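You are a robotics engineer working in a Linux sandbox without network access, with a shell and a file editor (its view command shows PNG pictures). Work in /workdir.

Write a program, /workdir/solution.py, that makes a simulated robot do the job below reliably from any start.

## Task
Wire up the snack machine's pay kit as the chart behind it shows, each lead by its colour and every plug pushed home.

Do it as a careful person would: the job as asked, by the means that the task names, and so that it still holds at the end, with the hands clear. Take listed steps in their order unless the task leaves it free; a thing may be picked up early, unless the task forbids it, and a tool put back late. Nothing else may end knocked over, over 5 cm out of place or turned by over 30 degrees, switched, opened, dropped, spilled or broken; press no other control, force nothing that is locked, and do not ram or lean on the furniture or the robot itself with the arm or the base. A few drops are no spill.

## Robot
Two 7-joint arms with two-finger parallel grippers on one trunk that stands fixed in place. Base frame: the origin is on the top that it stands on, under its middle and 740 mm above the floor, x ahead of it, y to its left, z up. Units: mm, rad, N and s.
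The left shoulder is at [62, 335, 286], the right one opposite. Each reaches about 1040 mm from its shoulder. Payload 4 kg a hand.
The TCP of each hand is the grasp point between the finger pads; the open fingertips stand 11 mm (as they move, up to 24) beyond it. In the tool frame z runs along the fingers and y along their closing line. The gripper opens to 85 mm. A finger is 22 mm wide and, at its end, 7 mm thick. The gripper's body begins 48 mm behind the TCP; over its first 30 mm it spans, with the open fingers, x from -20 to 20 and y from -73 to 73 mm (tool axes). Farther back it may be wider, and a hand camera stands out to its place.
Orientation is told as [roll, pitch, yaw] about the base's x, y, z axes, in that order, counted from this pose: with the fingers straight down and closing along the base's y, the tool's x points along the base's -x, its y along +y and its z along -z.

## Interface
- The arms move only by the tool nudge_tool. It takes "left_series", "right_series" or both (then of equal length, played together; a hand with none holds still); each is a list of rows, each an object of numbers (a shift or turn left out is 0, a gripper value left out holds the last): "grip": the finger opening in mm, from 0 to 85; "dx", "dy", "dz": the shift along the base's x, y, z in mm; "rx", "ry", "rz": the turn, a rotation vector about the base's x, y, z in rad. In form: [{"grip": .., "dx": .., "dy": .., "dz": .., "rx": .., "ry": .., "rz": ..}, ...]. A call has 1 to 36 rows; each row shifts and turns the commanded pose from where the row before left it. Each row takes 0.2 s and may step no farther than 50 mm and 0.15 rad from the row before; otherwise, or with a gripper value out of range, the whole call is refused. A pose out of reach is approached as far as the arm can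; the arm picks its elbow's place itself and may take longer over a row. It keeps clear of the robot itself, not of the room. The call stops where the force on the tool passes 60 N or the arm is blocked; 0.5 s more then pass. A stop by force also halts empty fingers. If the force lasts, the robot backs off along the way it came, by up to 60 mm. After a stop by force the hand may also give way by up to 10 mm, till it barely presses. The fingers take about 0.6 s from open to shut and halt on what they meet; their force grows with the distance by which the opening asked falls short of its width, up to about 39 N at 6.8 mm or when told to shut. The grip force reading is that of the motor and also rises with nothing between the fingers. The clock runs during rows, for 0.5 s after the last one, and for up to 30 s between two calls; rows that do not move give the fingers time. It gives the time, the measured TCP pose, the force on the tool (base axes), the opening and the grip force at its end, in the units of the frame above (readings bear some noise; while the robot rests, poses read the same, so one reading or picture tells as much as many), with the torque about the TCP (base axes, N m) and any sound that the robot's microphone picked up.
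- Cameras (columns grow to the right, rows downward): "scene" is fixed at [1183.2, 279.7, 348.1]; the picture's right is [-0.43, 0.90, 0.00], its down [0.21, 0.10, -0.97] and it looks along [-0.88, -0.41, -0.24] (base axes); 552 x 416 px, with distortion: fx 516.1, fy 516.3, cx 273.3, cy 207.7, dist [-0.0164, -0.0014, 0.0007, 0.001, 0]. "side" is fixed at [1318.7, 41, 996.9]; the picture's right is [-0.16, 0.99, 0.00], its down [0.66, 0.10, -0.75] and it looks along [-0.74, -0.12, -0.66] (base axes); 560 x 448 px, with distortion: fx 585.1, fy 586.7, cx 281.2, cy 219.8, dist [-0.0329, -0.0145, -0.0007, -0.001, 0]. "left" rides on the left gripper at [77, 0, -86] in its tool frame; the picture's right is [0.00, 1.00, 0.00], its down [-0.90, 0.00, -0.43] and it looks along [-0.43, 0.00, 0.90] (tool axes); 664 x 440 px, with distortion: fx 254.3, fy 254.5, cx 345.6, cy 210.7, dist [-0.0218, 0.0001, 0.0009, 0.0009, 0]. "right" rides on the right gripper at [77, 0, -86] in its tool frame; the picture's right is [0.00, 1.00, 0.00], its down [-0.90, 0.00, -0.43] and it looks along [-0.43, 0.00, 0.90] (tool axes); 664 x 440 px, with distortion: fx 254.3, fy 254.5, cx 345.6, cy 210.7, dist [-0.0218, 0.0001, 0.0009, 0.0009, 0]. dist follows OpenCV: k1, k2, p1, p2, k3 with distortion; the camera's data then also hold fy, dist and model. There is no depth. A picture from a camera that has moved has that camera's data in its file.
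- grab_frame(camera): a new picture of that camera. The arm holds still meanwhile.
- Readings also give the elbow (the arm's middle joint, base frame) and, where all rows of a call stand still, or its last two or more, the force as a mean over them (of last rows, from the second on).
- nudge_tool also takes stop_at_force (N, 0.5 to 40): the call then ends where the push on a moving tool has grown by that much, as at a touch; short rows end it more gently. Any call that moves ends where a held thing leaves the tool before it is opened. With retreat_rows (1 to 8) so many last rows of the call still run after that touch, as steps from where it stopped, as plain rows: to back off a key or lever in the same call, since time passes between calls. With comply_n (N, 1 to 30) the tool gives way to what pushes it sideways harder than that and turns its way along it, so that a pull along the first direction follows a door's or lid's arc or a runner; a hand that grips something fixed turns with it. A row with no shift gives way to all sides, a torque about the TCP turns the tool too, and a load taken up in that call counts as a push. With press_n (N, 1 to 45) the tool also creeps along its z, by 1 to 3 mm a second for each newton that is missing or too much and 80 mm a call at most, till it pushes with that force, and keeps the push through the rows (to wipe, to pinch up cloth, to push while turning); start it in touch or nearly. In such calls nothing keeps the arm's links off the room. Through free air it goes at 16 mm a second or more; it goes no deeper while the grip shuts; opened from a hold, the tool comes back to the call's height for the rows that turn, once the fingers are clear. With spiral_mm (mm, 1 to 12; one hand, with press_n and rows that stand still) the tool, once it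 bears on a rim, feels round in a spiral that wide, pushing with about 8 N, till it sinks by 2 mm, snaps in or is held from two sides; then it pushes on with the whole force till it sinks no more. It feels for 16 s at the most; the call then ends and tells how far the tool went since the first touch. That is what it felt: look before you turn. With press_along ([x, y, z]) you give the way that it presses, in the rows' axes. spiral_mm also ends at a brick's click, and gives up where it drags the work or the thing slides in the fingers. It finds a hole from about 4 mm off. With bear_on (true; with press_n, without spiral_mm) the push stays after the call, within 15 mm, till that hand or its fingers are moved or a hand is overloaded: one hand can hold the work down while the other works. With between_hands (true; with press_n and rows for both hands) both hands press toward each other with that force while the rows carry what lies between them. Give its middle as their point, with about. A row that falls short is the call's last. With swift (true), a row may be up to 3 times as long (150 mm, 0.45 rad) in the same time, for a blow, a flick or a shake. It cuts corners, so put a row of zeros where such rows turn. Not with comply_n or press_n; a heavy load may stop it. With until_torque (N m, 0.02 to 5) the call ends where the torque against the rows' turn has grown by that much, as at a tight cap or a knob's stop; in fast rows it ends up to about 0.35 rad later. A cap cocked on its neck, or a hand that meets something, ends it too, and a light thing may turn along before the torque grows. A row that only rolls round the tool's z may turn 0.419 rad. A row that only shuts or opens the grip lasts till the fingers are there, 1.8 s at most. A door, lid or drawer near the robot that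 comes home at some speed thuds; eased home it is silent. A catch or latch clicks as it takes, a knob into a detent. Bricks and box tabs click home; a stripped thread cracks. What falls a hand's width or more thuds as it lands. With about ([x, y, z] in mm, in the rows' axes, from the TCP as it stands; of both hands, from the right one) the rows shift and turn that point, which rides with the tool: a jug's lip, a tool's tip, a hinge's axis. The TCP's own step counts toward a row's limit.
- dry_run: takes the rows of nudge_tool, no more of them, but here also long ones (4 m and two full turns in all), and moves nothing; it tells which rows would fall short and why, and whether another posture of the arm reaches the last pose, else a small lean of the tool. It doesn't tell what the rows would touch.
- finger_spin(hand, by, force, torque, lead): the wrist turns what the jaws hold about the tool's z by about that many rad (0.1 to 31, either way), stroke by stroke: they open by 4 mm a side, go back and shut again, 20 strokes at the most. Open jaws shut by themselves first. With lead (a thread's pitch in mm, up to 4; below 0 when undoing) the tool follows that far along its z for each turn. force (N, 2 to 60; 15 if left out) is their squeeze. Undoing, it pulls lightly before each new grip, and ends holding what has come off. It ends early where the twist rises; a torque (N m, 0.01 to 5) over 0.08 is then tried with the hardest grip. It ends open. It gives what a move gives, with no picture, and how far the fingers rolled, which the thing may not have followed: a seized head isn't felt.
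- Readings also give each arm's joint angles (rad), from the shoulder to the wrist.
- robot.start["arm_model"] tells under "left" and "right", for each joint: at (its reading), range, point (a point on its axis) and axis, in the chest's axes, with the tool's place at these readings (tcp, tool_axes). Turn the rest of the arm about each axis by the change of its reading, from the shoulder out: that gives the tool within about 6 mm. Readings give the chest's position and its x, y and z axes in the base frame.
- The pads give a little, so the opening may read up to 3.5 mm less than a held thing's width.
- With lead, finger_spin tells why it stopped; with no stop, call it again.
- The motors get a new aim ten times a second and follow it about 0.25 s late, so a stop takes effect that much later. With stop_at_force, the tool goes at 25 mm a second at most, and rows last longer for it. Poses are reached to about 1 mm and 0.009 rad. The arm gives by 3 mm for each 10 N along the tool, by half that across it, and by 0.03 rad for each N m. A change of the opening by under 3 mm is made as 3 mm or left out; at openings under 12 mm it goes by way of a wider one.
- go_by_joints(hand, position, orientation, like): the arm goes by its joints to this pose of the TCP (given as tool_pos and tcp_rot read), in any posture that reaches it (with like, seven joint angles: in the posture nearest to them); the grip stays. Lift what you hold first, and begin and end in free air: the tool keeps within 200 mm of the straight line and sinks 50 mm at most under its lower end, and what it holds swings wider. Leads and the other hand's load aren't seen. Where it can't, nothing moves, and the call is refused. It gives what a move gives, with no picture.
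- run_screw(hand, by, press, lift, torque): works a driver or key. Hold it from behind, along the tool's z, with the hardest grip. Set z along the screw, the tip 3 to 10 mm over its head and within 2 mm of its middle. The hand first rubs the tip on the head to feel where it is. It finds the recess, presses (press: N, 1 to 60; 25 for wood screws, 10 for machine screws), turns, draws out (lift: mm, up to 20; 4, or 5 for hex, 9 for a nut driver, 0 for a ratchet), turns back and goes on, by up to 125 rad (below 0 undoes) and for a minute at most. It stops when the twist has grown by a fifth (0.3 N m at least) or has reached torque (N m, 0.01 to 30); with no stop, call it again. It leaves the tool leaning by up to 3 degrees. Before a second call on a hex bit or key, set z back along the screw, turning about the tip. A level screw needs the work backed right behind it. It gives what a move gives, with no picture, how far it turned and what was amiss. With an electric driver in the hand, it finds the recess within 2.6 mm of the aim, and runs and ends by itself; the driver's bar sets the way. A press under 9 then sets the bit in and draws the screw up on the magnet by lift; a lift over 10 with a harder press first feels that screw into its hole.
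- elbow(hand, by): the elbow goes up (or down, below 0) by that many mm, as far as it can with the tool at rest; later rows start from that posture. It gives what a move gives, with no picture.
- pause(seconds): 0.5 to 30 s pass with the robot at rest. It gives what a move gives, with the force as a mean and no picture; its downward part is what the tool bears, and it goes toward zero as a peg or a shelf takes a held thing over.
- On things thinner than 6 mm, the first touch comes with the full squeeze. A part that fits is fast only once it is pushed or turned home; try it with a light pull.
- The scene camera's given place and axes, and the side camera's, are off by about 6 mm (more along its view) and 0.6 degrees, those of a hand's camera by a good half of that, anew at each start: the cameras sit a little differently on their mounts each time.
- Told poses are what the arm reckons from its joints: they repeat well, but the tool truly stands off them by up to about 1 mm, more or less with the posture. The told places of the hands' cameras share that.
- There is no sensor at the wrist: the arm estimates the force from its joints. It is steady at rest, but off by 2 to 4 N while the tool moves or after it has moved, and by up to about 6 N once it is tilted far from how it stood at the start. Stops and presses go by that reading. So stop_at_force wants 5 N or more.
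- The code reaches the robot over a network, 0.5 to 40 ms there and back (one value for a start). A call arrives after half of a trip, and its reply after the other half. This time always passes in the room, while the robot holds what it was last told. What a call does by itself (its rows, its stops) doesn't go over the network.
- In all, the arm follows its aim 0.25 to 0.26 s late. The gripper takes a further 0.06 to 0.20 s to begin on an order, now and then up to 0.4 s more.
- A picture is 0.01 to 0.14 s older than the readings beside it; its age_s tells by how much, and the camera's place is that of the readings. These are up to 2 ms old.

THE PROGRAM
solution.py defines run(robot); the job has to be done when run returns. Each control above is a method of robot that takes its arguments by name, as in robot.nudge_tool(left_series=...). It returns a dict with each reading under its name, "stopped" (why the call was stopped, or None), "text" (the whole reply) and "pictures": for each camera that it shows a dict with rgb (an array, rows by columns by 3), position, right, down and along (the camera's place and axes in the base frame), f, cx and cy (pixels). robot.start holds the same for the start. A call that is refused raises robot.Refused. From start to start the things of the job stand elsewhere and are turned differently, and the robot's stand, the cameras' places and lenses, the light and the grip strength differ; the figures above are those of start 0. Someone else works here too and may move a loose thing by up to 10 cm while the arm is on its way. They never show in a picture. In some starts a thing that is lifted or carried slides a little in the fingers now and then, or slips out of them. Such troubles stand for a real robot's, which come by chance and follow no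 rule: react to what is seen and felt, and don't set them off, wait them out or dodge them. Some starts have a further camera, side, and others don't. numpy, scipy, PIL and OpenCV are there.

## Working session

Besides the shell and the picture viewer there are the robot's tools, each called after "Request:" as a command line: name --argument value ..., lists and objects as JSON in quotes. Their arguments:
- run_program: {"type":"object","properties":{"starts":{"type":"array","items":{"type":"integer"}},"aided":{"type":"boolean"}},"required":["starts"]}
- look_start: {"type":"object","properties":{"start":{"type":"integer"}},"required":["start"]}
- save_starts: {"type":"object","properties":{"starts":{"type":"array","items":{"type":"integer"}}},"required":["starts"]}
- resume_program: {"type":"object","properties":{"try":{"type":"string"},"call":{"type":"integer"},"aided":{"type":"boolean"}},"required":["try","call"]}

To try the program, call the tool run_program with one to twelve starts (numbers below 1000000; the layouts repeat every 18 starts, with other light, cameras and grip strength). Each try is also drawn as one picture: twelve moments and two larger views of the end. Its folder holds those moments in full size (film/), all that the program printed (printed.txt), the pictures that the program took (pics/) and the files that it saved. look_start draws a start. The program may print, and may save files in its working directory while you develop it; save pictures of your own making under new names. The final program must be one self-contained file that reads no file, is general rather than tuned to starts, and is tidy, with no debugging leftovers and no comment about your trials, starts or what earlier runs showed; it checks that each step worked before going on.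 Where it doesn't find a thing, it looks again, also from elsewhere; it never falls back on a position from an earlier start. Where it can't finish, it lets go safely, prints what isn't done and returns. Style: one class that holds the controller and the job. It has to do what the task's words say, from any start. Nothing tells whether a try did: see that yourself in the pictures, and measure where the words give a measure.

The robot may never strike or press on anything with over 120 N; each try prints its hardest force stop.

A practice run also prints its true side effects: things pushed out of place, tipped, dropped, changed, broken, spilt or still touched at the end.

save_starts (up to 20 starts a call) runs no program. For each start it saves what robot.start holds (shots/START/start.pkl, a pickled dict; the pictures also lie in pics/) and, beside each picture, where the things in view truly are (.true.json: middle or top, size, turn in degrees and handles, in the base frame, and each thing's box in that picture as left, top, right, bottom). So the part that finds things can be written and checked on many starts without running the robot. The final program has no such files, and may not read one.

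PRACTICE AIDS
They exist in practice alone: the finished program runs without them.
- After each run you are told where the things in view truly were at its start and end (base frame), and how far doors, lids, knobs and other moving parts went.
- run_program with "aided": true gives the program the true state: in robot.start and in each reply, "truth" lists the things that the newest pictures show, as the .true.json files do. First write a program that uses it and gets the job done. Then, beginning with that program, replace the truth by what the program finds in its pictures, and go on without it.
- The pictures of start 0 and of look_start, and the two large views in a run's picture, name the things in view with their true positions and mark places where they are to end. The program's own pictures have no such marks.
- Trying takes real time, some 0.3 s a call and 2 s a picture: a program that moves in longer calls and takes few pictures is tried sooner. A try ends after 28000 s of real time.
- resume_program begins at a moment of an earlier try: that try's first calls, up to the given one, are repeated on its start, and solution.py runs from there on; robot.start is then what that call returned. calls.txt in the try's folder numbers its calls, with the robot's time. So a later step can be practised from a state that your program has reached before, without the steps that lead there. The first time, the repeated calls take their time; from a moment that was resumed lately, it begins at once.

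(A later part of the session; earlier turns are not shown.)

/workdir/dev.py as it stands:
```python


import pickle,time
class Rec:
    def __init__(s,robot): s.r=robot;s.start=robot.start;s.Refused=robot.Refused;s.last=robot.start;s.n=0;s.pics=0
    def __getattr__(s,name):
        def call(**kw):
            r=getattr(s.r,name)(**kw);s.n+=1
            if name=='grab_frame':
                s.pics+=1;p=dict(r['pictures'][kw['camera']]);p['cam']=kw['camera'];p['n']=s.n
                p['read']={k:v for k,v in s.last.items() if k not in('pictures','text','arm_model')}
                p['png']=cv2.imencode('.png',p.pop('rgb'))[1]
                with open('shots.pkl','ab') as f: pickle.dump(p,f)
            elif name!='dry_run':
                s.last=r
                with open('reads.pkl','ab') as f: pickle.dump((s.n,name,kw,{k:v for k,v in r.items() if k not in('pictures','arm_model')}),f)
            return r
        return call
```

```bash
cd /workdir && wc -l core.py dev.py log.py && sed -n 1,420p core.py
```

```text
 1433 core.py
   18 dev.py
   70 log.py
 1521 total
"""Wires the snack machine's pay kit as its chart shows.

Poses are 4x4 matrices in the base frame (mm). The kit's frame has its origin on the table under
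the middle of the controller's face, x along the row of boxes and y into their faces. A plug's
frame has its origin in the middle of its body and y along its tip.
"""
from collections import Counter
from itertools import permutations, product

import cv2
import numpy as np
from scipy.optimize import linear_sum_assignment
from scipy.sparse.csgraph import dijkstra
from scipy.spatial.distance import cdist
from scipy.spatial.transform import Rotation

HANDS = ("right", "left")
OTHER = {"right": "left", "left": "right"}
COLOURS = ("red", "yellow", "green", "blue")

# Keypad, power unit, controller, coin checker, card reader: x from, x to, depth, height, shade.
BOXES = np.array([[-345, -275, 45, 140, .62], [-229, -151, 66, 85, .15], [-108, 108, 60, 95, .36],
                  [157, 223, 75, 150, .72], [272, 347, 36, 130, .14]])
CHART_Y, CHART_BACK, CHART_HALF_WIDTH, CHART_TOP = 141, 151, 212, 432
# The chart's rows: height of the coloured bar, x of the two sockets it joins, size of their holes, length of the lead.
CHART_ROWS = ((310, (-190, -75), (6.5, 6.5), 410), (260, (-310, 75), (13, 9), 660),
              (211, (-25, 190), (13, 9), 410), (161, (25, 310), (13, 5), 640))
SOCKET_NAMES = "power unit", "POWER", "keypad", "KEYS", "COINS", "coin checker", "CARD", "card reader"
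SOCKET_Z = 39.6

PLUG_HALF = np.array([8.43, 13.78, 7.34])
PLUG_ROUNDING = 1.86
PLUG_Z, CABLE_Z = 7.2, 3
PLUG_HOME_Y = -14.1
PLUG_TIP = 12
BOOT = ((-13.78, 4.7), (-27.8, 2.3))  # y and radius at both ends of the cable's boot

WIDE, NARROW = 85.0, 30.0  # finger openings for looking and for taking a plug
PAD_END, PAD_HALF_WIDTH = 23.7, 11.0
OPEN_RUBBER = 9.7, 11.0  # half width and end, in tool axes, of the dark face of an open finger
# Joint angles that hold an arm high and out to its own side.
PARKS = {"left": np.array([-0.55, 0.25, 0, 1.0, 0, 1.6, 0.8]), "right": np.array([-0.85, 0.5, 0, 0.65, 0, 1.6, -0.5])}
# The third joint swings the elbow; its angle is sought in these ever finer steps.
SWINGS = np.linspace(-1.2, 1.2, 9), np.linspace(-0.2, 0.2, 5), np.linspace(-0.06, 0.06, 5)
# Balls that cover an arm: place along it (shoulder 0, elbow 1, wrist 2, flange 3), offset along the
# elbow's axis, radius. The first ones make up the upper arm.
UPPER_ARM_BALLS = 19
ARM_BALLS = np.array([(0, -15, 47), (0, 15, 47), (.12, 0, 50), (.25, 0, 48), (.37, 0, 47), (.5, 0, 47)]
                     + list(np.linspace((.56, 4, 44), (.692, 37.4, 44), 6)) + list(np.linspace((.74, 28, 42), (1, 20, 44), 7))
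                     + [(along, -26, 43) for along in np.linspace(1, 1.4, 5)]
                     + [(1.52, -12, 42), (1.65, 0, 40), (1.77, 0, 44), (1.88, 0, 50), (2, 0, 56), (2.2, 0, 50)]
                     + [(along, 0, 39) for along in (2.4, 2.6, 2.8, 3)])
# Balls that cover a hand, mirrored in y: x, y, z in tool axes, radius, share of the opening in y.
HAND_BALLS = np.array([
    [-8, 3.5, 20.7, 3, .5], [8, 3.5, 20.7, 3, .5], [-6, 5, 10, 5, .5], [6, 5, 10, 5, .5],
    [-4, 7, -2, 7, .5], [4, 7, -2, 7, .5], [0, 10, -20, 14, .5], [0, 10, -44, 20, .5],
    [0, 22, -60, 20, 0], [0, 48, -60, 20, .1], [-12, 15, -74, 8, 0], [-24, 7, -96.5, 12.5, 0], [-16, 22, -96, 13, 0],
    [4, 18, -95, 28, 0], [0, 0, -115, 38, 0], [0, 0, -138, 39, 0],
    [-48, 10, -88, 5, 0], [-41, 10, -88, 5, 0], [-46, 8, -99, 7, 0], [-46, 8, -110, 7, 0],
    [80, 12, -95, 22, 0], [58, 24, -158, 26, 0]])
MAST_RADIUS, BASE_RADIUS = 30, 47
LEAST_ROOM = 6.5  # between an arm's links and anything else
# Grips: lean of the tool and its turn about the vertical (degrees), how far the pads end behind the
# plug's middle and how high over the table.
PLUGGING_GRIPS = np.array([(1.5, 0, 8, 6.1), (3, 0, 8, 6), (7, 0, 4, 5.4), (10, 0, 8, 5), (11.5, 0, 8, 4.7),
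                           (13, 0, 8, 4.5), (13, 0, 4, 4.5), (16, 0, 4, 3.8), (20, 0, 4, 3)])
MOVING_GRIPS = np.array([(tilt, turn, back, 3) for tilt in range(-50, 60, 10) for turn in (0, 180) for back in (-2, 4, 9)])
CABLE_GRIPS = np.array([(tilt, turn, 0, 0.8) for tilt in range(-45, 50, 15) for turn in (-30, 0, 30, 150, 180, 210)])
ROLLING_GRIPS = np.array([(tilt, turn, 0, 9 - 0.19 * abs(tilt)) for tilt in (-10, 0, 10) for turn in (0, 180)])
ROLL = np.radians(52)  # a plug that lies on its side falls onto its face when it is tipped this far
UPRIGHT, ON_SIDE = (16, 18.3), (13.5, 16)  # finger openings on a plug
LIFT = (0, 0, 60)
# Places tried for the hole (x, z), and the pushes at each: force, and how near to home it must bring the plug.
PROBES = ((0, 0), (0, 1.8), (0, -1.8), (1.8, 0), (-1.8, 0), (0, 3.6), (0, -3.6))
PUSHES = ((10, 7.7), (16, 6.5), (22, 5.5), (28, 0))
DROOP = 0.002  # how far the hand pitches under a push, in rad per N
MOST_MOVES, MOST_SETBACKS = 50, 9  # moves in all, setbacks in a row


def frame(x=0.0, y=0.0, z=0.0, yaw=0.0, pitch=0.0):
    """Pose, or array of poses, that is turned about z and then about its own x."""
    x, y, z, yaw, pitch = np.broadcast_arrays(x, y, z, yaw, pitch)
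    c, s, cp, sp, zero = np.cos(yaw), np.sin(yaw), np.cos(pitch), np.sin(pitch), np.zeros(x.shape)
    cells = [c, -s * cp, s * sp, x, s, c * cp, -c * sp, y, zero, sp, cp, z, zero, zero, zero, zero + 1]
    return np.stack(cells, -1).reshape(x.shape + (4, 4))


def place(pose, points):
    return np.asarray(points) @ pose[..., :3, :3].swapaxes(-1, -2) + pose[..., None, :3, 3]


def relative(origin, pose):
    return np.linalg.inv(origin) @ pose


def yaw_of(pose):
    return np.arctan2(pose[..., 1, 0], pose[..., 0, 0])


def apart(a, b):
    """Level distance between poses."""
    return np.linalg.norm((a - b)[..., :2, 3], axis=-1)


def lattice(*axes):
    return np.stack(np.meshgrid(*axes, indexing="ij"), -1).reshape(-1, len(axes)).astype(float)


def lying(rows):
    """Poses of plugs on the table, from their x, y, yaw and, if there is a fourth figure, pitch."""
    pitch = rows[..., 3:].sum(-1)
    return frame(rows[..., 0], rows[..., 1], PLUG_Z + PLUG_HALF[1] * np.abs(pitch), rows[..., 2], pitch)


def tool_down(tilt):
    """Tool pointing down, with its camera on the -y side, and leant that way by tilt degrees."""
    axes = np.array([[0, -1, 0, 0], [-1, 0, 0, 0], [0, 0, -1, 0], [0, 0, 0, 1.0]])
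    return frame(pitch=np.radians(tilt)) @ axes


def rolled(angle):
    """Pose that is turned about y."""
    return frame(yaw=np.pi / 2, pitch=angle) @ frame(yaw=-np.pi / 2)


def grasp_pose(tilt, turn, back, height):
    """The tool's pose in the frame of a plug that lies on the table."""
    rise = height - PLUG_Z + PAD_HALF_WIDTH * np.abs(np.sin(np.radians(tilt)))
    return frame(0, -back, rise, np.radians(turn)) @ tool_down(tilt) @ frame(z=-PAD_END)


def standoff(tilt):
    """How far from home a plug is held so that the camera sees the socket past it."""
    return 22 + 0.6 * tilt


def lead_curve(start, end, length):
    """Level points along a lead that lies in a U between plugs at these two poses."""
    angles = np.linspace(0, np.pi, 120)[:, None]
    ray = np.c_[np.cos(angles), np.sin(angles)]
    across, out = np.hsplit(ray / np.linalg.norm(ray, 4, axis=1, keepdims=True), 2)
    share = (1 - across) / 2
    chord = (1 - share) * start[:2, 3] + share * end[:2, 3]
    curves = chord - np.arange(20, 400, 10)[:, None, None] * out * ((1 - share) * start[:2, 1] + share * end[:2, 1])
    return curves[np.abs(np.linalg.norm(np.diff(curves, axis=1), axis=2).sum(1) - length).argmin()]


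def crossed(ends, others):
    """Whether two leads must cross, by the places of their ends along the row of boxes."""
    return np.prod(np.subtract.outer(ends, others)) < 0


def hindrance(before, after, other):
    """From 0 to 1: how much the plug of another lead is hindered by a lead that is carried from one lie to another."""
    if other["colour"] == after["colour"]:
        return 0
    cover = np.interp(cdist(after["lead"], other["body"]).min(), [18, 36], [1, 0])
    if (before["ends"][0] < other["ends"][0]) == (after["ends"][0] < other["ends"][0]):
        return cover
    # Of two leads that cross, the lower one winds round the upper when it is carried back over it.
    if crossed(after["ends"], other["ends"]):
        winds = not crossed(after["ends"], other["homeward"])
    else:
        winds = before["layer"] < other["layer"]
    return max(cover, 0.7 * winds)


def order_costs(harms):
    """For each plug, the least sum of harms[..., earlier, later] over the orders in which it goes first."""
    count = harms.shape[-1]
    ranks = np.argsort(list(permutations(range(count))), axis=1)
    costs = np.tensordot(harms, ranks[:, :, None] < ranks[:, None], ((-2, -1), (1, 2)))
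    return costs.reshape(harms.shape[:-1] + (-1,)).min(-1)


def foreign(leads, colour):
    return np.concatenate([points for name, points in leads.items() if name != colour] + [np.zeros((1, 3))])


def lead_within(plug, leads, back, front, half_width, half_width_aloft):
    """Whether another lead runs through a stretch along the plug, of one width on the table and another over it."""
    x, y, z = place(np.linalg.inv(plug["pose"]), foreign(leads, plug["colour"])).T
    return ((y > back) & (y < front) & (np.abs(x) < np.where(z > 3, half_width_aloft, half_width))).sum() > 4


def covered(plug, leads):
    """Whether another lead runs over the plug, or arches so near to it that the fingers would catch it."""
    return lead_within(plug, leads, -24, 16, 6, 19)


def rows_of(offset, turn, count):
    return [dict(zip(("dx", "dy", "dz", "rx", "ry", "rz"), (np.r_[offset, turn] / count).tolist()))] * count


def turn_between(pose, goal):
    return Rotation.from_matrix(goal[..., :3, :3] @ pose[..., :3, :3].swapaxes(-1, -2)).as_rotvec()


def project(picture, points):
    axes = np.array([picture["right"], picture["down"], picture["along"]])
    seen = (points - picture["position"]) @ axes.T
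    depth = np.maximum(seen[..., 2], 1e-3)
    x, y = seen[..., 0] / depth, seen[..., 1] / depth
    k1, k2, p1, p2, k3 = picture.get("dist", np.zeros(5))
    r2 = x * x + y * y
    gain = 1 + r2 * (k1 + r2 * (k2 + r2 * k3))
    column = picture["cx"] + picture["f"] * (x * gain + 2 * p1 * x * y + p2 * (r2 + 2 * x * x))
    row = picture["cy"] + picture.get("fy", picture["f"]) * (y * gain + 2 * p2 * x * y + p1 * (r2 + 2 * y * y))
    return np.where((r2 < 3)[..., None], np.stack([column, row], -1), -99).astype(np.float32)


def sample(image, pixels):
    """Values of a float image at rows of pixels; NaN outside it."""
    return cv2.remap(image, pixels.astype(np.float32), None, cv2.INTER_LINEAR, borderValue=(np.nan,) * 4)


def balanced(rgb):
    """The picture scaled so that the table, which makes up most of its bright part, is a set grey."""
    pixels = rgb[::4, ::4].reshape(-1, 3)
    brightness = pixels.min(1)
    table = np.median(pixels[brightness >= np.percentile(brightness, 70)], 0)
    return (rgb * (190 / np.maximum(table, 1))).astype(np.float32)


def tint(rgb, colour):
    red, green, blue = np.moveaxis(rgb, -1, 0)
    return {"red": red - np.maximum(green, blue), "yellow": np.minimum(red, green) - blue,
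            "green": green - np.maximum(red, blue), "blue": blue - np.maximum(red, green)}[colour]


def coloured(rgb, colour):
    return tint(rgb, colour) > 0.27 * rgb.max(-1) + 6


def climb(score, start, span, rounds=4, steps=5):
    """Coarse-to-fine grid search for the parameters with the highest score."""
    best, grid = np.asarray(start, float), lattice(*[np.linspace(-1, 1, steps)] * len(start)) * span
    for _ in range(rounds):
        values = score(best + grid)
        best, grid = best + grid[values.argmax()], grid * 0.45
    return best, values.max()


def trend(xs, ys, span):
    """Offset and slope of a line through most of the points, by pairs that lie over `span` apart."""
    slopes = [(ys[i] - ys[j]) / (xs[i] - xs[j]) for i, j in np.argwhere(xs[:, None] - xs > span)]
    slope = np.median(slopes) if len(xs) > 3 and slopes else 0.0
    return np.median(ys - slope * xs), slope


def likeness(values, expected):
    """Correlation of each row of samples with a pattern, lowered by the share that is not in view."""
    values, expected = np.atleast_3d(values), expected.reshape(1, len(expected), -1)
    known = ~np.isnan(values)
    count = known.sum(1, keepdims=True) + 1e-6
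    a, b = (np.where(known, v - np.where(known, v, 0).sum(1, keepdims=True) / count, 0) for v in (values, expected))
    correlation = (a * b).sum((1, 2)) / np.sqrt((a * a).sum((1, 2)) * (b * b).sum((1, 2)) + 1e-9)
    return correlation * np.sqrt(known.mean((1, 2)))


def edge_contrast(image, pixels, normals, width=1.0):
    """How much higher the image is just inside each outline point than just outside."""
    steps = [sample(image, pixels - d * normals) - sample(image, pixels + d * normals) for d in (0.6 * width, 1.6 * width)]
    return np.nan_to_num(np.mean(steps, 0))


def plug_outline(picture, pose):
    """Points of a plug (in its frame) that draw its silhouette, and their outward normals in the picture."""
    a, b = lattice(*[np.linspace(0, np.pi / 2, 3)] * 2).T
    corner = PLUG_HALF - PLUG_ROUNDING + PLUG_ROUNDING * np.c_[np.cos(a) * np.cos(b), np.sin(a) * np.cos(b), np.sin(b)]
    body = (lattice(*[(-1, 1)] * 3)[:, None] * corner).reshape(-1, 3)
    ring = np.linspace(0, 2 * np.pi, 12, endpoint=False)
    boot = np.concatenate([np.c_[radius * np.cos(ring), 0 * ring + y, radius * np.sin(ring)] for y, radius in BOOT])
    hulls = []
    for part in (body, boot):
        pixels = project(picture, place(pose, part))
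        order = cv2.convexHull(pixels, returnPoints=False).ravel()
        hulls.append((part[order], pixels[order]))
    spacing = max(cv2.arcLength(hulls[0][1], True), 1) / 60
    points, normals = [], []
    for (corners, pixels), (_, other) in zip(hulls, hulls[::-1]):
        sides, steps = np.roll(pixels, -1, 0) - pixels, np.roll(corners, -1, 0) - corners
        ends = np.r_[0, np.cumsum(np.linalg.norm(sides, axis=1))]
        for along in np.arange(spacing / 2, ends[-1], spacing):
            i = np.searchsorted(ends, along) - 1
            length = ends[i + 1] - ends[i]
            share = (along - ends[i]) / length
            point = corners[i] + share * steps[i]
            if point[1] > BOOT[1][0] + 1 and cv2.pointPolygonTest(other, (pixels[i] + share * sides[i]).tolist(), True) < -1:
                points.append(point)
                normals.append([sides[i, 1] / length, -sides[i, 0] / length])
    return np.reshape(points, (-1, 3)), np.reshape(normals, (-1, 2))


def fit_plug(picture, image, poses, start, span, rounds=4):
    """Fits a plug's silhouette to a tint image. `poses` turns rows of parameters into plug poses.

    Gives the parameters and the share of the outline that lies on an edge of the colour.
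    """
    for width, shrink in ((1.5, 1), (1.0, 0.3))[:1 + (rounds > 2)]:
        points, normals = plug_outline(picture, poses(np.atleast_2d(start))[0])
        if len(points) < 20:
            return start, 0.0

        def contrast(rows):
            return edge_contrast(image, project(picture, place(poses(rows), points)), normals, width)
        start, _ = climb(lambda rows: contrast(rows).mean(1), start, shrink * np.asarray(span), rounds)
    inside = sample(image, project(picture, place(poses(start[None]), PLUG_HALF * lattice(*[(-.5, .5)] * 3))))
    level = max(np.nan_to_num(inside).mean(), 15)
    return start, np.clip(contrast(start[None]) / (0.5 * level), -1, 1).mean()


def sighting(picture, image, start, span):
    """A plug on the table near the given x, y and yaw. A bent lead may hold its tail up."""
    flat, quality = fit_plug(picture, image, lying, start, span)
    if quality < 0.8:
        tipped, better = fit_plug(picture, image, lying, [*flat, -0.2], [4, 4, 0.08, 0.15])
        if better > max(quality + 0.1, 0.75) and tipped[3] < -0.1:
            return {"pose": lying(tipped[:3]), "quality": better, "tipped": True}
    return {"pose": lying(flat), "quality": quality, "tipped": False}


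def kit_pattern():
    """Points on the boxes, the table before them and the chart, with their shade and colourfulness."""
    table, xs, bars = 0.75, np.linspace(-62, 62, 7), np.array([row[0] for row in CHART_ROWS])
    parts = [(lattice(xs, [CHART_Y], bars), 0.4, 0.6), (lattice(xs, [CHART_Y], bars - 17), table, 0),
             (lattice(np.linspace(-200, 200, 9), [CHART_Y], [135, 420]), table, 0)]
    for x0, x1, depth, height, shade in BOXES:
        xs = np.linspace(x0 + 7, x1 - 7, max(4, int((x1 - x0) / 25)))
        parts += [(lattice(xs, [0], np.linspace(7, height - 7, 4)), shade, 0),
                  (lattice(xs, [8, depth - 8], [height]), shade, 0), (lattice(xs, [-14, -40], [0]), table, 0)]
    looks = [np.tile([np.log(shade + 0.03), colour], (len(points), 1)) for points, shade, colour in parts]
    return np.concatenate([part[0] for part in parts]), np.concatenate(looks)


def fit_kit(pictures):
    """The kit's x, y and yaw that suit the pictures best, and how well."""
    points, expected = kit_pattern()
    looks = [np.dstack([np.log(rgb.mean(2) + 0.03), np.ptp(rgb, axis=2) / (rgb.max(2) + 0.15)])
             for rgb in (picture["rgb"] / 255 for picture in pictures)]

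    def scorer(blur):
        images = [cv2.GaussianBlur(look, (0, 0), blur * picture["f"] / 500) for look, picture in zip(looks, pictures)]

        def score(rows):
            poses = frame(rows[:, 0], rows[:, 1], 0, rows[:, 2])
            return np.mean([(((picture["position"] - poses[:, :3, 3]) * poses[:, :3, 1]).sum(1) < 0)
                            * likeness(sample(image, project(picture, place(poses, points))), expected)
                            for picture, image in zip(pictures, images)], 0)
        return score
    rows = lattice(np.arange(100, 701, 25), np.arange(-400, 401, 25), np.radians(np.arange(0, 360, 7.5)))
    scores = np.concatenate(list(map(scorer(5), np.array_split(rows, 12))))
    score = scorer(2)
    return max((climb(score, row, [20, 20, 0.08]) for row in rows[np.argsort(-scores)[:20]]), key=lambda fit: fit[1])


def fit_socket(picture, kit, socket, span):
    """How far a socket lies from its place in the kit, along x and y, and how well it matches."""
    width, height = socket["hole"]
    points = lattice(np.arange(-9, 9.1, 0.5), [0], np.arange(-7, 7.1, 0.5))
    x, _, z = np.abs(points.T)
    outside = np.hypot(x, z) - width / 2 if width == height else np.maximum(x - width / 2, z - height / 2)
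    points, outside = points[outside < 2.3], outside[outside < 2.3]
    rim, hole = 0.5, 0.1
    expected = (rim - hole) * np.tanh(2 * outside) + (socket["shade"] - rim) * np.tanh(2 * (outside - 1))
    image = picture["rgb"].min(2)

    def score(rows):
        poses = kit @ frame(socket["x"] + rows[:, 0], rows[:, 1], SOCKET_Z)
        return likeness(sample(image, project(picture, place(poses, points))), expected)
    rough, _ = climb(score, [0, 0], [span, span], rounds=1, steps=min(3 * span + 1, 55))
    return climb(score, rough, [0.8, 0.8], rounds=3)


class Wiring:
    """Drives both arms and does the job. A step that does not work raises RuntimeError."""

    def __init__(self, robot):
        self.robot = robot
        self.reading = robot.start
        self.random = np.random.default_rng(0)
        self.arms = {hand: self.arm_model(hand) for hand in HANDS}
        self.camera_shift = {hand: np.zeros(3) for hand in HANDS}
        # Until the kit is found, all the room that it could take up counts as solid.
        self.kit = frame()
        self.blocks = np.array([[[220, -900, 0], [1000, 900, CHART_TOP]]], float)
        self.sockets, self.seated = [], set()
        self.plugged = {}  # for each socket, the plan by which its plug was put in
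        self.proud = set()  # sockets whose plug was seen to stand out
        self.unrest = 0  # how far, in mm, views stray from their usual places
        self.loose, self.leads = [], {}
        self.carried = Counter()  # for each socket, when its plug was last laid on the table
        self.held = None  # pose of the held plug in the tool's frame
        self.heard, self.failures, self.mends = Counter(), Counter(), Counter()
        self.remedies = {}  # for each socket, the planners to ask first after a setback
        self.askew = set()  # sockets whose plug would not go in as it was held

    # ------------------------------------------------------------------ kinematics

    def arm_model(self, hand):
        told, chest = self.robot.start["arm_model"][hand], np.array(self.robot.start["chest position"])
        points, axes = np.array(told["point"]) + chest, np.array(told["axis"])
        axes /= np.linalg.norm(axes, axis=1, keepdims=True)
        twists = np.zeros((7, 4, 4))
        twists[:, :3, :3], twists[:, :3, 3] = np.cross(np.eye(3), axes[:, None]), np.cross(points, axes)
        tool = frame(*(np.array(told["tcp"]) + chest))
        tool[:3, :3] = np.transpose(told["tool_axes"])
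        return {"at": np.array(told["at"]), "range": np.array(told["range"]), "points": points,
                "axes": axes, "twists": twists, "tool": tool}

    def forward(self, hand, joints):
        """Tool pose, and a point on each joint's axis and its direction, for rows of joint angles."""
        arm = self.arms[hand]
        angles = (joints - arm["at"])[..., None, None]
        links = np.eye(4) + np.sin(angles) * arm["twists"] + (1 - np.cos(angles)) * (arm["twists"] @ arm["twists"])
        for i in range(1, 7):
            links[..., i, :, :] = links[..., i - 1, :, :] @ links[..., i, :, :]
        points = place(links, arm["points"][:, None])[..., 0, :]
        return links[..., 6, :, :] @ arm["tool"], points, (links[..., :3, :3] @ arm["axes"][..., None])[..., 0]
```

```bash
cd /workdir && sed -n 420,780p core.py
```

```text
    def inverse(self, hand, poses, joints, keep_swing=False, rounds=14):
        """Joint angles near the given ones that reach the poses, and whether they do so within their ranges."""
        for _ in range(rounds):
            tool, points, axes = self.forward(hand, joints)
            error = np.c_[(poses - tool)[:, :3, 3] / 300, turn_between(tool, poses)]
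            rates = np.concatenate([np.cross(axes, tool[:, None, :3, 3] - points) / 300, axes], -1)
            rates[:, 2] *= not keep_swing
            step = (rates @ np.linalg.solve(rates.swapaxes(1, 2) @ rates + 1e-3 * np.eye(6), error[..., None]))[..., 0]
            joints = joints + step * np.minimum(1, 0.5 / (np.abs(step).max(1, keepdims=True) + 1e-9))
        joints = (joints + np.pi) % (2 * np.pi) - np.pi
        low, high = self.arms[hand]["range"].T
        return joints, (np.abs(error).max(1) < 2e-3) & ((joints > low + 0.08) & (joints < high - 0.08)).all(1)

    def postures(self, hand, poses, swings):
        """Elbow-up joint angles that reach the poses with the given swings, and whether they do."""
        arm = self.arms[hand]
        out = place(poses, [[0, 0, -310]])[:, 0] - arm["points"][1]
        joints = np.tile([0, 0.6, 0, 1.4, 0, 1.1, 0], (len(poses), 1))
        joints[:, 2] = swings
        joints[:, 0] = np.arctan2(out[:, 1], out[:, 0]) * arm["axes"][0, 2] + 0.5 * joints[:, 2]
        tool, _, axes = self.forward(hand, joints)
        joints[:, 6] = ((yaw_of(poses) - yaw_of(tool) + np.pi) % (2 * np.pi) - np.pi) * np.sign(axes[:, 6, 2])
        return self.inverse(hand, poses, joints, keep_swing=True)

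    # ------------------------------------------------------------------ clearance

    def arm_balls(self, hand, points, axes):
        along, offset, radii = ARM_BALLS.T
        weights = np.maximum(0, 1 - np.abs(along[:, None] - np.arange(4)))
        side = axes[..., 3:4, :] * (1 if hand == "left" else -1)
        return weights @ points[..., [1, 3, 5, 6], :] + offset[:, None] * side, radii

    def hand_balls(self, tool, opening):
        local = HAND_BALLS[:, :3] + np.outer(HAND_BALLS[:, 4], [0, opening, 0])
        return place(tool, np.r_[local, local * [1, -1, 1]]), np.tile(HAND_BALLS[:, 3], 2)

    def kit_distance(self, points):
        local = place(np.linalg.inv(self.kit), points)[..., None, :]
        outside = np.maximum(self.blocks[:, 0] - local, local - self.blocks[:, 1])
        return (np.linalg.norm(np.maximum(outside, 0), axis=-1) + np.minimum(outside.max(-1), 0)).min(-1)

    def room_gap(self, centres, radii):
        """Distance of sets of balls from the kit and the robot's mast."""
        mast = np.hypot(centres[..., 0], centres[..., 1]) - MAST_RADIUS
        return (np.minimum(self.kit_distance(centres), mast) - radii).min(-1)

    @staticmethod
    def table_gap(centres, radii):
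        return (centres[..., 2] - radii).min(-1)

    @staticmethod
    def ball_gap(centres, radii, others, other_radii):
        squares = ((centres ** 2).sum(-1)[..., None] + (others ** 2).sum(-1)[..., None, :]
                   - 2 * centres @ others.swapaxes(-1, -2))
        return (np.sqrt(np.abs(squares)) - radii[:, None] - other_radii).min((-1, -2))

    def clearance(self, hand, joints, idle, opening, held=None):
        """Gaps that the arm's links and its hand keep, with the other arm at the joint angles `idle`."""
        other = OTHER[hand]
        idle_tool, *idle_joints = self.forward(other, idle)
        bases = [(np.linspace(arm["points"][0] * [1, 1, 0], arm["points"][0] + [0, 0, 90], 8), np.full(8, BASE_RADIUS))
                 for arm in (self.arms[other], self.arms[hand])]
        parts = [self.arm_balls(other, *idle_joints), self.hand_balls(idle_tool, WIDE)] + bases
        body, body_radii = (np.concatenate(part) for part in zip(*parts))
        tool, points, axes = self.forward(hand, joints)
        (links, link_radii), (parts, radii) = self.arm_balls(hand, points, axes), self.hand_balls(tool, opening)
        upper = UPPER_ARM_BALLS
        arm_gap = np.min([self.room_gap(links, link_radii), self.table_gap(links, link_radii),
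                          self.ball_gap(links[:, upper:], link_radii[upper:], body, body_radii),
                          self.ball_gap(links[:, :upper], link_radii[:upper], body[:-8], body_radii[:-8]),
                          self.ball_gap(parts, radii, body, body_radii),
                          self.ball_gap(parts, radii, links[:, :upper], link_radii[:upper])], 0)
        hand_gap = np.minimum(self.room_gap(parts, radii), self.table_gap(parts, radii) - SOCKET_Z)
        if held is not None:
            hand_gap = np.minimum(hand_gap, self.room_gap(place(tool @ held, [[0, -6, 0], [0, 6, 0], [0, 18, 0]]), 9))
        return arm_gap, hand_gap

    def reach(self, hand, stages, opening=NARROW):
        """How much room the arm has on each of several ways of its tool, and its best posture at their ends.

        `stages` holds the ways' first poses, their second poses and so on. Where there is too little room it is -inf.
        """
        balls = self.hand_balls(np.array(stages), opening)
        hand_gap = self.room_gap(*balls).min(0)
        wrist = np.linalg.norm(place(stages[0], [[0, 0, -310]])[:, 0] - self.arms[hand]["points"][1], axis=1)
        merit = np.where((wrist < 740) & (hand_gap > 1.5) & (self.table_gap(*balls).min(0) > 0.5), 0, -np.inf)
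        swing, best = np.zeros(len(merit)), np.zeros((len(merit), 7))
        for steps in SWINGS:
            ways = np.flatnonzero(merit > -30)
            if not len(ways):
                break
            rows, swings = np.repeat(ways, len(steps)), (swing[ways, None] + steps).ravel()
            joints, reached = self.postures(hand, stages[0][rows], swings)
            room = 40
            for stage in stages:
                joints, still = self.inverse(hand, stage[rows], joints, rounds=4)
                gap, _ = self.clearance(hand, joints, PARKS[OTHER[hand]], opening)
                reached &= still
                # A straight elbow or wrist counts as a lack of room, too.
                room = np.minimum(room, np.min([gap, 50 * joints[:, 3] - 6, 50 * np.abs(joints[:, 5]) - 5], 0))
            room = np.where(reached, room, -np.inf)
            chosen = (room - 2 * np.abs(swings)).reshape(len(ways), -1).argmax(1) + len(steps) * np.arange(len(ways))
            merit[ways], swing[ways], best[ways] = room[chosen], swings[chosen], joints[chosen]
        return np.where(merit > LEAST_ROOM, np.minimum(merit, 4 * hand_gap) - 3 * np.abs(swing), -np.inf), best

    def route(self, hand, start, goal, idle, opening, held):
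        """Joint angles to pass, in straight lines, on a free way to the goal; none if no way is found."""
        def gaps(joints):
            return np.array(self.clearance(hand, joints, idle, opening, held))

        def free(a, b, margin):
            line = np.linspace(a, b, 3 + int(np.abs(b - a)[:6].max() / 0.03 + np.abs(b - a)[6] / 0.1))
            from_ends = np.abs(line[:, None] - [start, goal])[..., :6].max(-1)
            return (gaps(line) >= np.minimum((end_gaps[:, None] - 1 + margin * from_ends).min(-1), margin)).all()

        end_gaps = gaps(np.array([start, goal]))
        if free(start, goal, 15):
            return [goal]
        for count, margin in ((40, 15), (120, 10), (250, 5)):
            shares = np.clip(self.random.uniform(-0.3, 1.3, (count, 1)), 0, 1)
            seeds = start + shares * (goal - start)
            shifts = self.random.normal(size=(count, 3)) * self.random.uniform(0.2, 1, (count, 1))
            shifts *= [60, 60, 110] if held is not None else [130, 130, 250]
            poses = frame(*shifts[:, :2].T, np.abs(shifts[:, 2])) @ self.forward(hand, seeds)[0]
            seeds[:, 2] += self.random.normal(0, 0.15, count)
            stops, reached = self.inverse(hand, poses, seeds)
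            nodes = np.r_[[start, goal], stops[reached & (gaps(stops).min(0) > margin)]]
            marks = np.c_[nodes * [2, 2, 1, 1.5, 1, 1, 0.3], self.forward(hand, nodes)[0][:, :3, 3] / (300 if held is None else 40)]
            cost = cdist(marks, marks) + 0.1
            for _ in range(300):
                distance, following = dijkstra(cost, indices=1, return_predecessors=True)
                if np.isinf(distance[0]):
                    break
                path = [0]
                while path[-1] != 1:
                    path.append(following[path[-1]])
                blocked = [(a, b) for a, b in zip(path, path[1:]) if not free(nodes[a], nodes[b], margin)]
                if not blocked:
                    return list(nodes[path[1:]])
                for a, b in blocked:
                    cost[a, b] = cost[b, a] = np.inf
        return []

    # ------------------------------------------------------------------ motion

    def joints(self, hand):
        return np.array(self.reading[hand + "_joint angles"])

    def opening(self, hand):
        return self.reading[hand + "_gripper_width"]

    def force(self, hand):
        return np.array(self.reading[hand + "_contact_force"])

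    def tool(self, hand):
        pose = frame(*self.reading[hand + "_tool_pos"])
        pose[:3, :3] = Rotation.from_euler("xyz", self.reading[hand + "_tcp_rot"]).as_matrix() * [-1, 1, -1]
        return pose

    def command(self, control, **arguments):
        try:
            self.reading = control(**arguments)
        except self.robot.Refused as refusal:
            raise RuntimeError(f"a move was refused: {refusal}") from None
        self.heard.update({sound: str(self.reading.get("heard")).count(sound) for sound in ("snap", "pop")})

    def expect_free(self, hand):
        if self.reading["stopped"] or "leant on" in self.reading["text"]:
            raise RuntimeError(f"the {hand} arm met something: {self.reading['stopped'] or 'with a link'}")

    def nudge(self, hand, rows, **options):
        self.command(self.robot.nudge_tool, **{hand + "_series": rows}, **options)

    def grip(self, hand, opening):
        if abs(self.opening(hand) - opening) > 3:
            self.nudge(hand, [{"grip": opening}, {}])

    def shift(self, hand, offset, turn=(0, 0, 0), **options):
        count = 1 + int(max(np.linalg.norm(offset) / 25, np.linalg.norm(turn) / 0.1))
        self.nudge(hand, rows_of(offset, turn, count) + [{}], **options)

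    def move(self, hand, goal, within=None, **options):
        """Moves the tool in a straight line; with `within`, corrects till it is that near to the goal."""
        for _ in range(3):
            tool = self.tool(hand)
            self.shift(hand, (goal - tool)[:3, 3], turn_between(tool, goal), **options)
            self.expect_free(hand)
            if within is None or np.linalg.norm((goal - self.tool(hand))[:3, 3]) < within:
                break

    def swing(self, hand, joints):
        """One step in joint space; where the robot declines it, the tool is led along the same way."""
        pose = self.forward(hand, joints)[0]
        angles = Rotation.from_matrix(pose[:3, :3] * [-1, 1, -1]).as_euler("xyz")
        try:
            self.command(self.robot.go_by_joints, hand=hand, position=pose[:3, 3].tolist(),
                         orientation=angles.tolist(), like=joints.tolist())
        except RuntimeError:
            for stop in self.forward(hand, np.linspace(self.joints(hand), joints, 5)[1:])[0]:
                self.move(hand, stop, stop_at_force=20)
        self.expect_free(hand)

    def travel(self, hand, goal):
        """Takes the arm to the given joint angles, clear of the kit and of the robot."""
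        start, idle = self.joints(hand), self.joints(OTHER[hand])
        if np.abs(goal - start).max() < 0.1:
            return
        stops = self.route(hand, start, goal, idle, self.opening(hand), self.held)
        if not stops:
            raise RuntimeError(f"there is no free way for the {hand} arm")
        for stop in stops:
            count = 1 + int((np.abs(stop - start) / [.7, .7, .9, .7, 1.2, 1.2, 2]).max())
            for joints in np.linspace(start, stop, count + 1)[1:]:
                self.swing(hand, joints)
            # The elbow falls behind on a long way, which matters where it has little room.
            tight = self.clearance(hand, stop[None], idle, self.opening(hand))[0] < 50
            if tight and np.abs(self.joints(hand) - stop).max() > 0.008:
                self.swing(hand, stop)
            start = stop

    def make_room(self, hand, goal):
        """Swings the elbow if the links would come too near to the kit when the tool goes straight to the goal."""
        joints, _ = self.inverse(hand, goal[None], self.joints(hand)[None])
        if self.room_gap(*self.arm_balls(hand, *self.forward(hand, joints)[1:])) < LEAST_ROOM - 1:
            merit, postures = self.reach(hand, [goal[None], self.tool(hand)[None]])
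            if np.isinf(merit[0]):
                raise RuntimeError(f"the {hand} arm has too little room")
            self.swing(hand, postures[0])

    def take_turn(self, hand):
        """Gets the other arm out of the way."""
        self.travel(OTHER[hand], PARKS[OTHER[hand]])

    def park(self):
        for hand in HANDS:
            self.travel(hand, PARKS[hand])

    # ------------------------------------------------------------------ seeing

    def look(self, camera):
        picture = dict(self.robot.grab_frame(camera=camera)["pictures"][camera])
        picture["rgb"] = balanced(picture["rgb"])
        picture["position"] = np.array(picture["position"])
        if camera in HANDS:
            picture["position"] += self.tool(camera)[:3, :3] @ self.camera_shift[camera]
        return picture

    def look_at(self, hand, point, yaw, distance, tilt=5):
        """A picture of a point, taken as nearly from the given side and distance as the arm can."""
        changes = lattice([0, -.3, .3, -.6, .6], [0, -10, 10, -20], [1, 1.15, .85, 1.4])
        lens = frame(-77 + 0.43 * distance * changes[:, 2], 0, 86 - 0.9 * distance * changes[:, 2])
        poses = frame(*point, yaw + changes[:, 0]) @ tool_down(tilt + changes[:, 1]) @ lens
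        merit, joints = self.reach(hand, [poses], WIDE)
        merit[self.room_gap(*self.hand_balls(poses, WIDE)) < 25] = -np.inf
        merit -= np.abs(changes - [0, 0, 1]) @ [25, 0.5, 50]
        if np.isinf(merit.max()):
            return None
        self.take_turn(hand)
        self.travel(hand, joints[merit.argmax()])
        self.grip(hand, WIDE)
        return self.look(hand)

    def look_at_kit(self, hand, x, y, z=0, turn=0, distance=310, tilt=5):
        x, y = np.array([x, y]) + self.unrest * self.random.uniform(-1, 1, 2)
        return self.look_at(hand, place(self.kit, [[x, y, z]])[0], yaw_of(self.kit) + turn, distance, tilt)

    def set_kit(self, x, y, yaw, doubt=0):
        self.kit = frame(x, y, 0, yaw)
        blocks = [[[x0, 0, 0], [x1, depth, height]] for x0, x1, depth, height, _ in BOXES]
        blocks.append([[-CHART_HALF_WIDTH, CHART_Y, 0], [CHART_HALF_WIDTH, CHART_BACK, CHART_TOP]])
        self.blocks = np.array(blocks) + doubt * np.array([[-1, -1, 0], [1, 1, 0]])

    def home(self, socket):
        """Pose of a plug that is home in the socket."""
        return self.kit @ frame(self.sockets[socket]["x"], PLUG_HOME_Y, SOCKET_Z)

    def find_kit(self):
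        """Finds the kit roughly with the fixed cameras, then with a hand's; gives the pictures that showed it."""
        pictures = [self.look(camera) for camera in self.robot.start["pictures"] if camera not in HANDS]
        self.set_kit(*fit_kit(pictures)[0], doubt=70)
        for x, y, turn, distance in ((0, 0, 0, 420), (-150, 0, -0.4, 500), (0, -150, 0.4, 500), (0, -250, 0, 550)):
            picture = self.look_at_kit("right", x, y, 60, turn, distance, tilt=20)
            if picture is not None:
                behind_fingers = picture["rgb"][int(picture["cy"]) + 25:]
                behind_fingers[behind_fingers.max(2) < 75] = np.nan
                found, quality = fit_kit([picture])
                off = relative(self.kit, frame(*found[:2], 0, found[2]))
                agrees = apart(off, frame()) < 70 and abs(yaw_of(off)) < 0.07
                if quality > (0.45 if agrees else 0.65):
                    self.set_kit(*found, doubt=15)
                    return pictures + [picture]
        raise RuntimeError("the kit was not found")

    def read_chart(self, pictures):
        """Gives each socket the colour of the bar in its row of the chart."""
        votes = np.zeros((len(CHART_ROWS), len(COLOURS)))
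        for picture in pictures:
            for row, (height, *_) in enumerate(CHART_ROWS):
                points = place(self.kit, lattice(np.linspace(-50, 50, 11), [CHART_Y], height + np.arange(-20, 21)))
                rgb = np.nan_to_num(sample(picture["rgb"], project(picture, points).reshape(11, -1, 2)))
                votes[row] += [np.median(tint(rgb, colour).max(1).clip(0)) for colour in COLOURS]
        rows, columns = linear_sum_assignment(votes, maximize=True)
        if votes[rows, columns].min() < 15:
            raise RuntimeError("the chart could not be read")
        self.sockets = [{"x": x, "hole": hole, "length": length, "colour": COLOURS[column],
                         "shade": BOXES[BOXES[:, 0] < x][-1, 4]}
                        for (_, xs, hole, length), column in zip(CHART_ROWS, columns) for x in xs]

    def find_sockets(self):
        """Sets the kit's pose exactly by its sockets, each seen from close by and from straight before it."""
        nominal, seen = [], []
        for hand, x, tilt in (("right", 0, 25), ("right", -160, 25), ("left", 310, 10), ("left", 190, 10),
                              ("right", 130, 25), ("right", -260, 25)):
            picture = self.look_at_kit(hand, x, 0, SOCKET_Z, distance=210, tilt=tilt)
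            for socket in self.sockets if picture is not None else []:
                offset, quality = fit_socket(picture, self.kit, socket, 24)
                if quality > 0.7 and abs(socket["x"] - x) < 90:
                    nominal.append(socket["x"])
                    seen.append(offset)
            if len(set(nominal)) >= 4 and np.ptp(nominal) > 350:
                along, across = np.transpose(seen)
                offset, slope = trend(np.array(nominal), across, 200)
                exact = self.kit @ frame(np.median(along), offset, 0, slope)
                self.set_kit(*exact[:2, 3], yaw_of(exact))
                return
        raise RuntimeError("the sockets were not found")

    def fit_camera(self, hand, picture):
        """Where the camera sits off its told place, by the edges of the open pads, and the share of them seen."""
        y, (half, end) = self.opening(hand) / 2, OPEN_RUBBER
        edges = np.array([[[-half, y, -22], [-half, y, end - 4]], [[3 - half, y, end], [half - 3, y, end]],
                          [[half, y + 0.7, end], [half, y + 1.5, end]]])
        edges, tool = np.r_[edges, edges * [1, -1, 1]], self.tool(hand)
        ends = project(picture, place(tool, edges))
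        normals = (ends[:, 1] - ends[:, 0])[:, ::-1] * [1, -1]
        outward = ends[:, 0] - project(picture, place(tool, np.repeat([[0, y, 0], [0, -y, 0]], 3, 0)))
        normals *= (np.sign((normals * outward).sum(1)) / np.linalg.norm(normals, axis=1))[:, None]
        points = np.linspace(edges[:, 0], edges[:, 1], 12, axis=1).reshape(-1, 3)
        darkness = -picture["rgb"].max(2)

        def contrast(rows, width):
            pixels = project(picture, place(tool, points - rows[:, None]))
            return edge_contrast(darkness, pixels, np.repeat(normals, 12, 0), width)
        shift, _ = climb(lambda rows: contrast(rows, 2).mean(1), np.zeros(3), [12] * 3, rounds=2, steps=17)
        shift, _ = climb(lambda rows: contrast(rows, 1).mean(1), shift, [1.5] * 3)
        return shift, (contrast(shift[None], 1) > 25).mean()

    def calibrate(self, hand):
        """Measures the place of the hand's camera while it sees its fingers against the bare table."""
        side = 1 if hand == "left" else -1
        for x, y, turn in ((130, -110, 1.3), (60, -130, 0.9), (200, -160, 1.5), (0, -200, 0)):
            picture = self.look_at_kit(hand, side * x, y, turn=side * turn, distance=210, tilt=0)
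            if picture is not None:
                shift, clear = self.fit_camera(hand, picture)
                if clear > 0.9:
                    self.camera_shift[hand] += shift
                    return
        raise RuntimeError(f"the {hand} camera does not see its fingers clearly")

    def find_leads(self, pictures):
```

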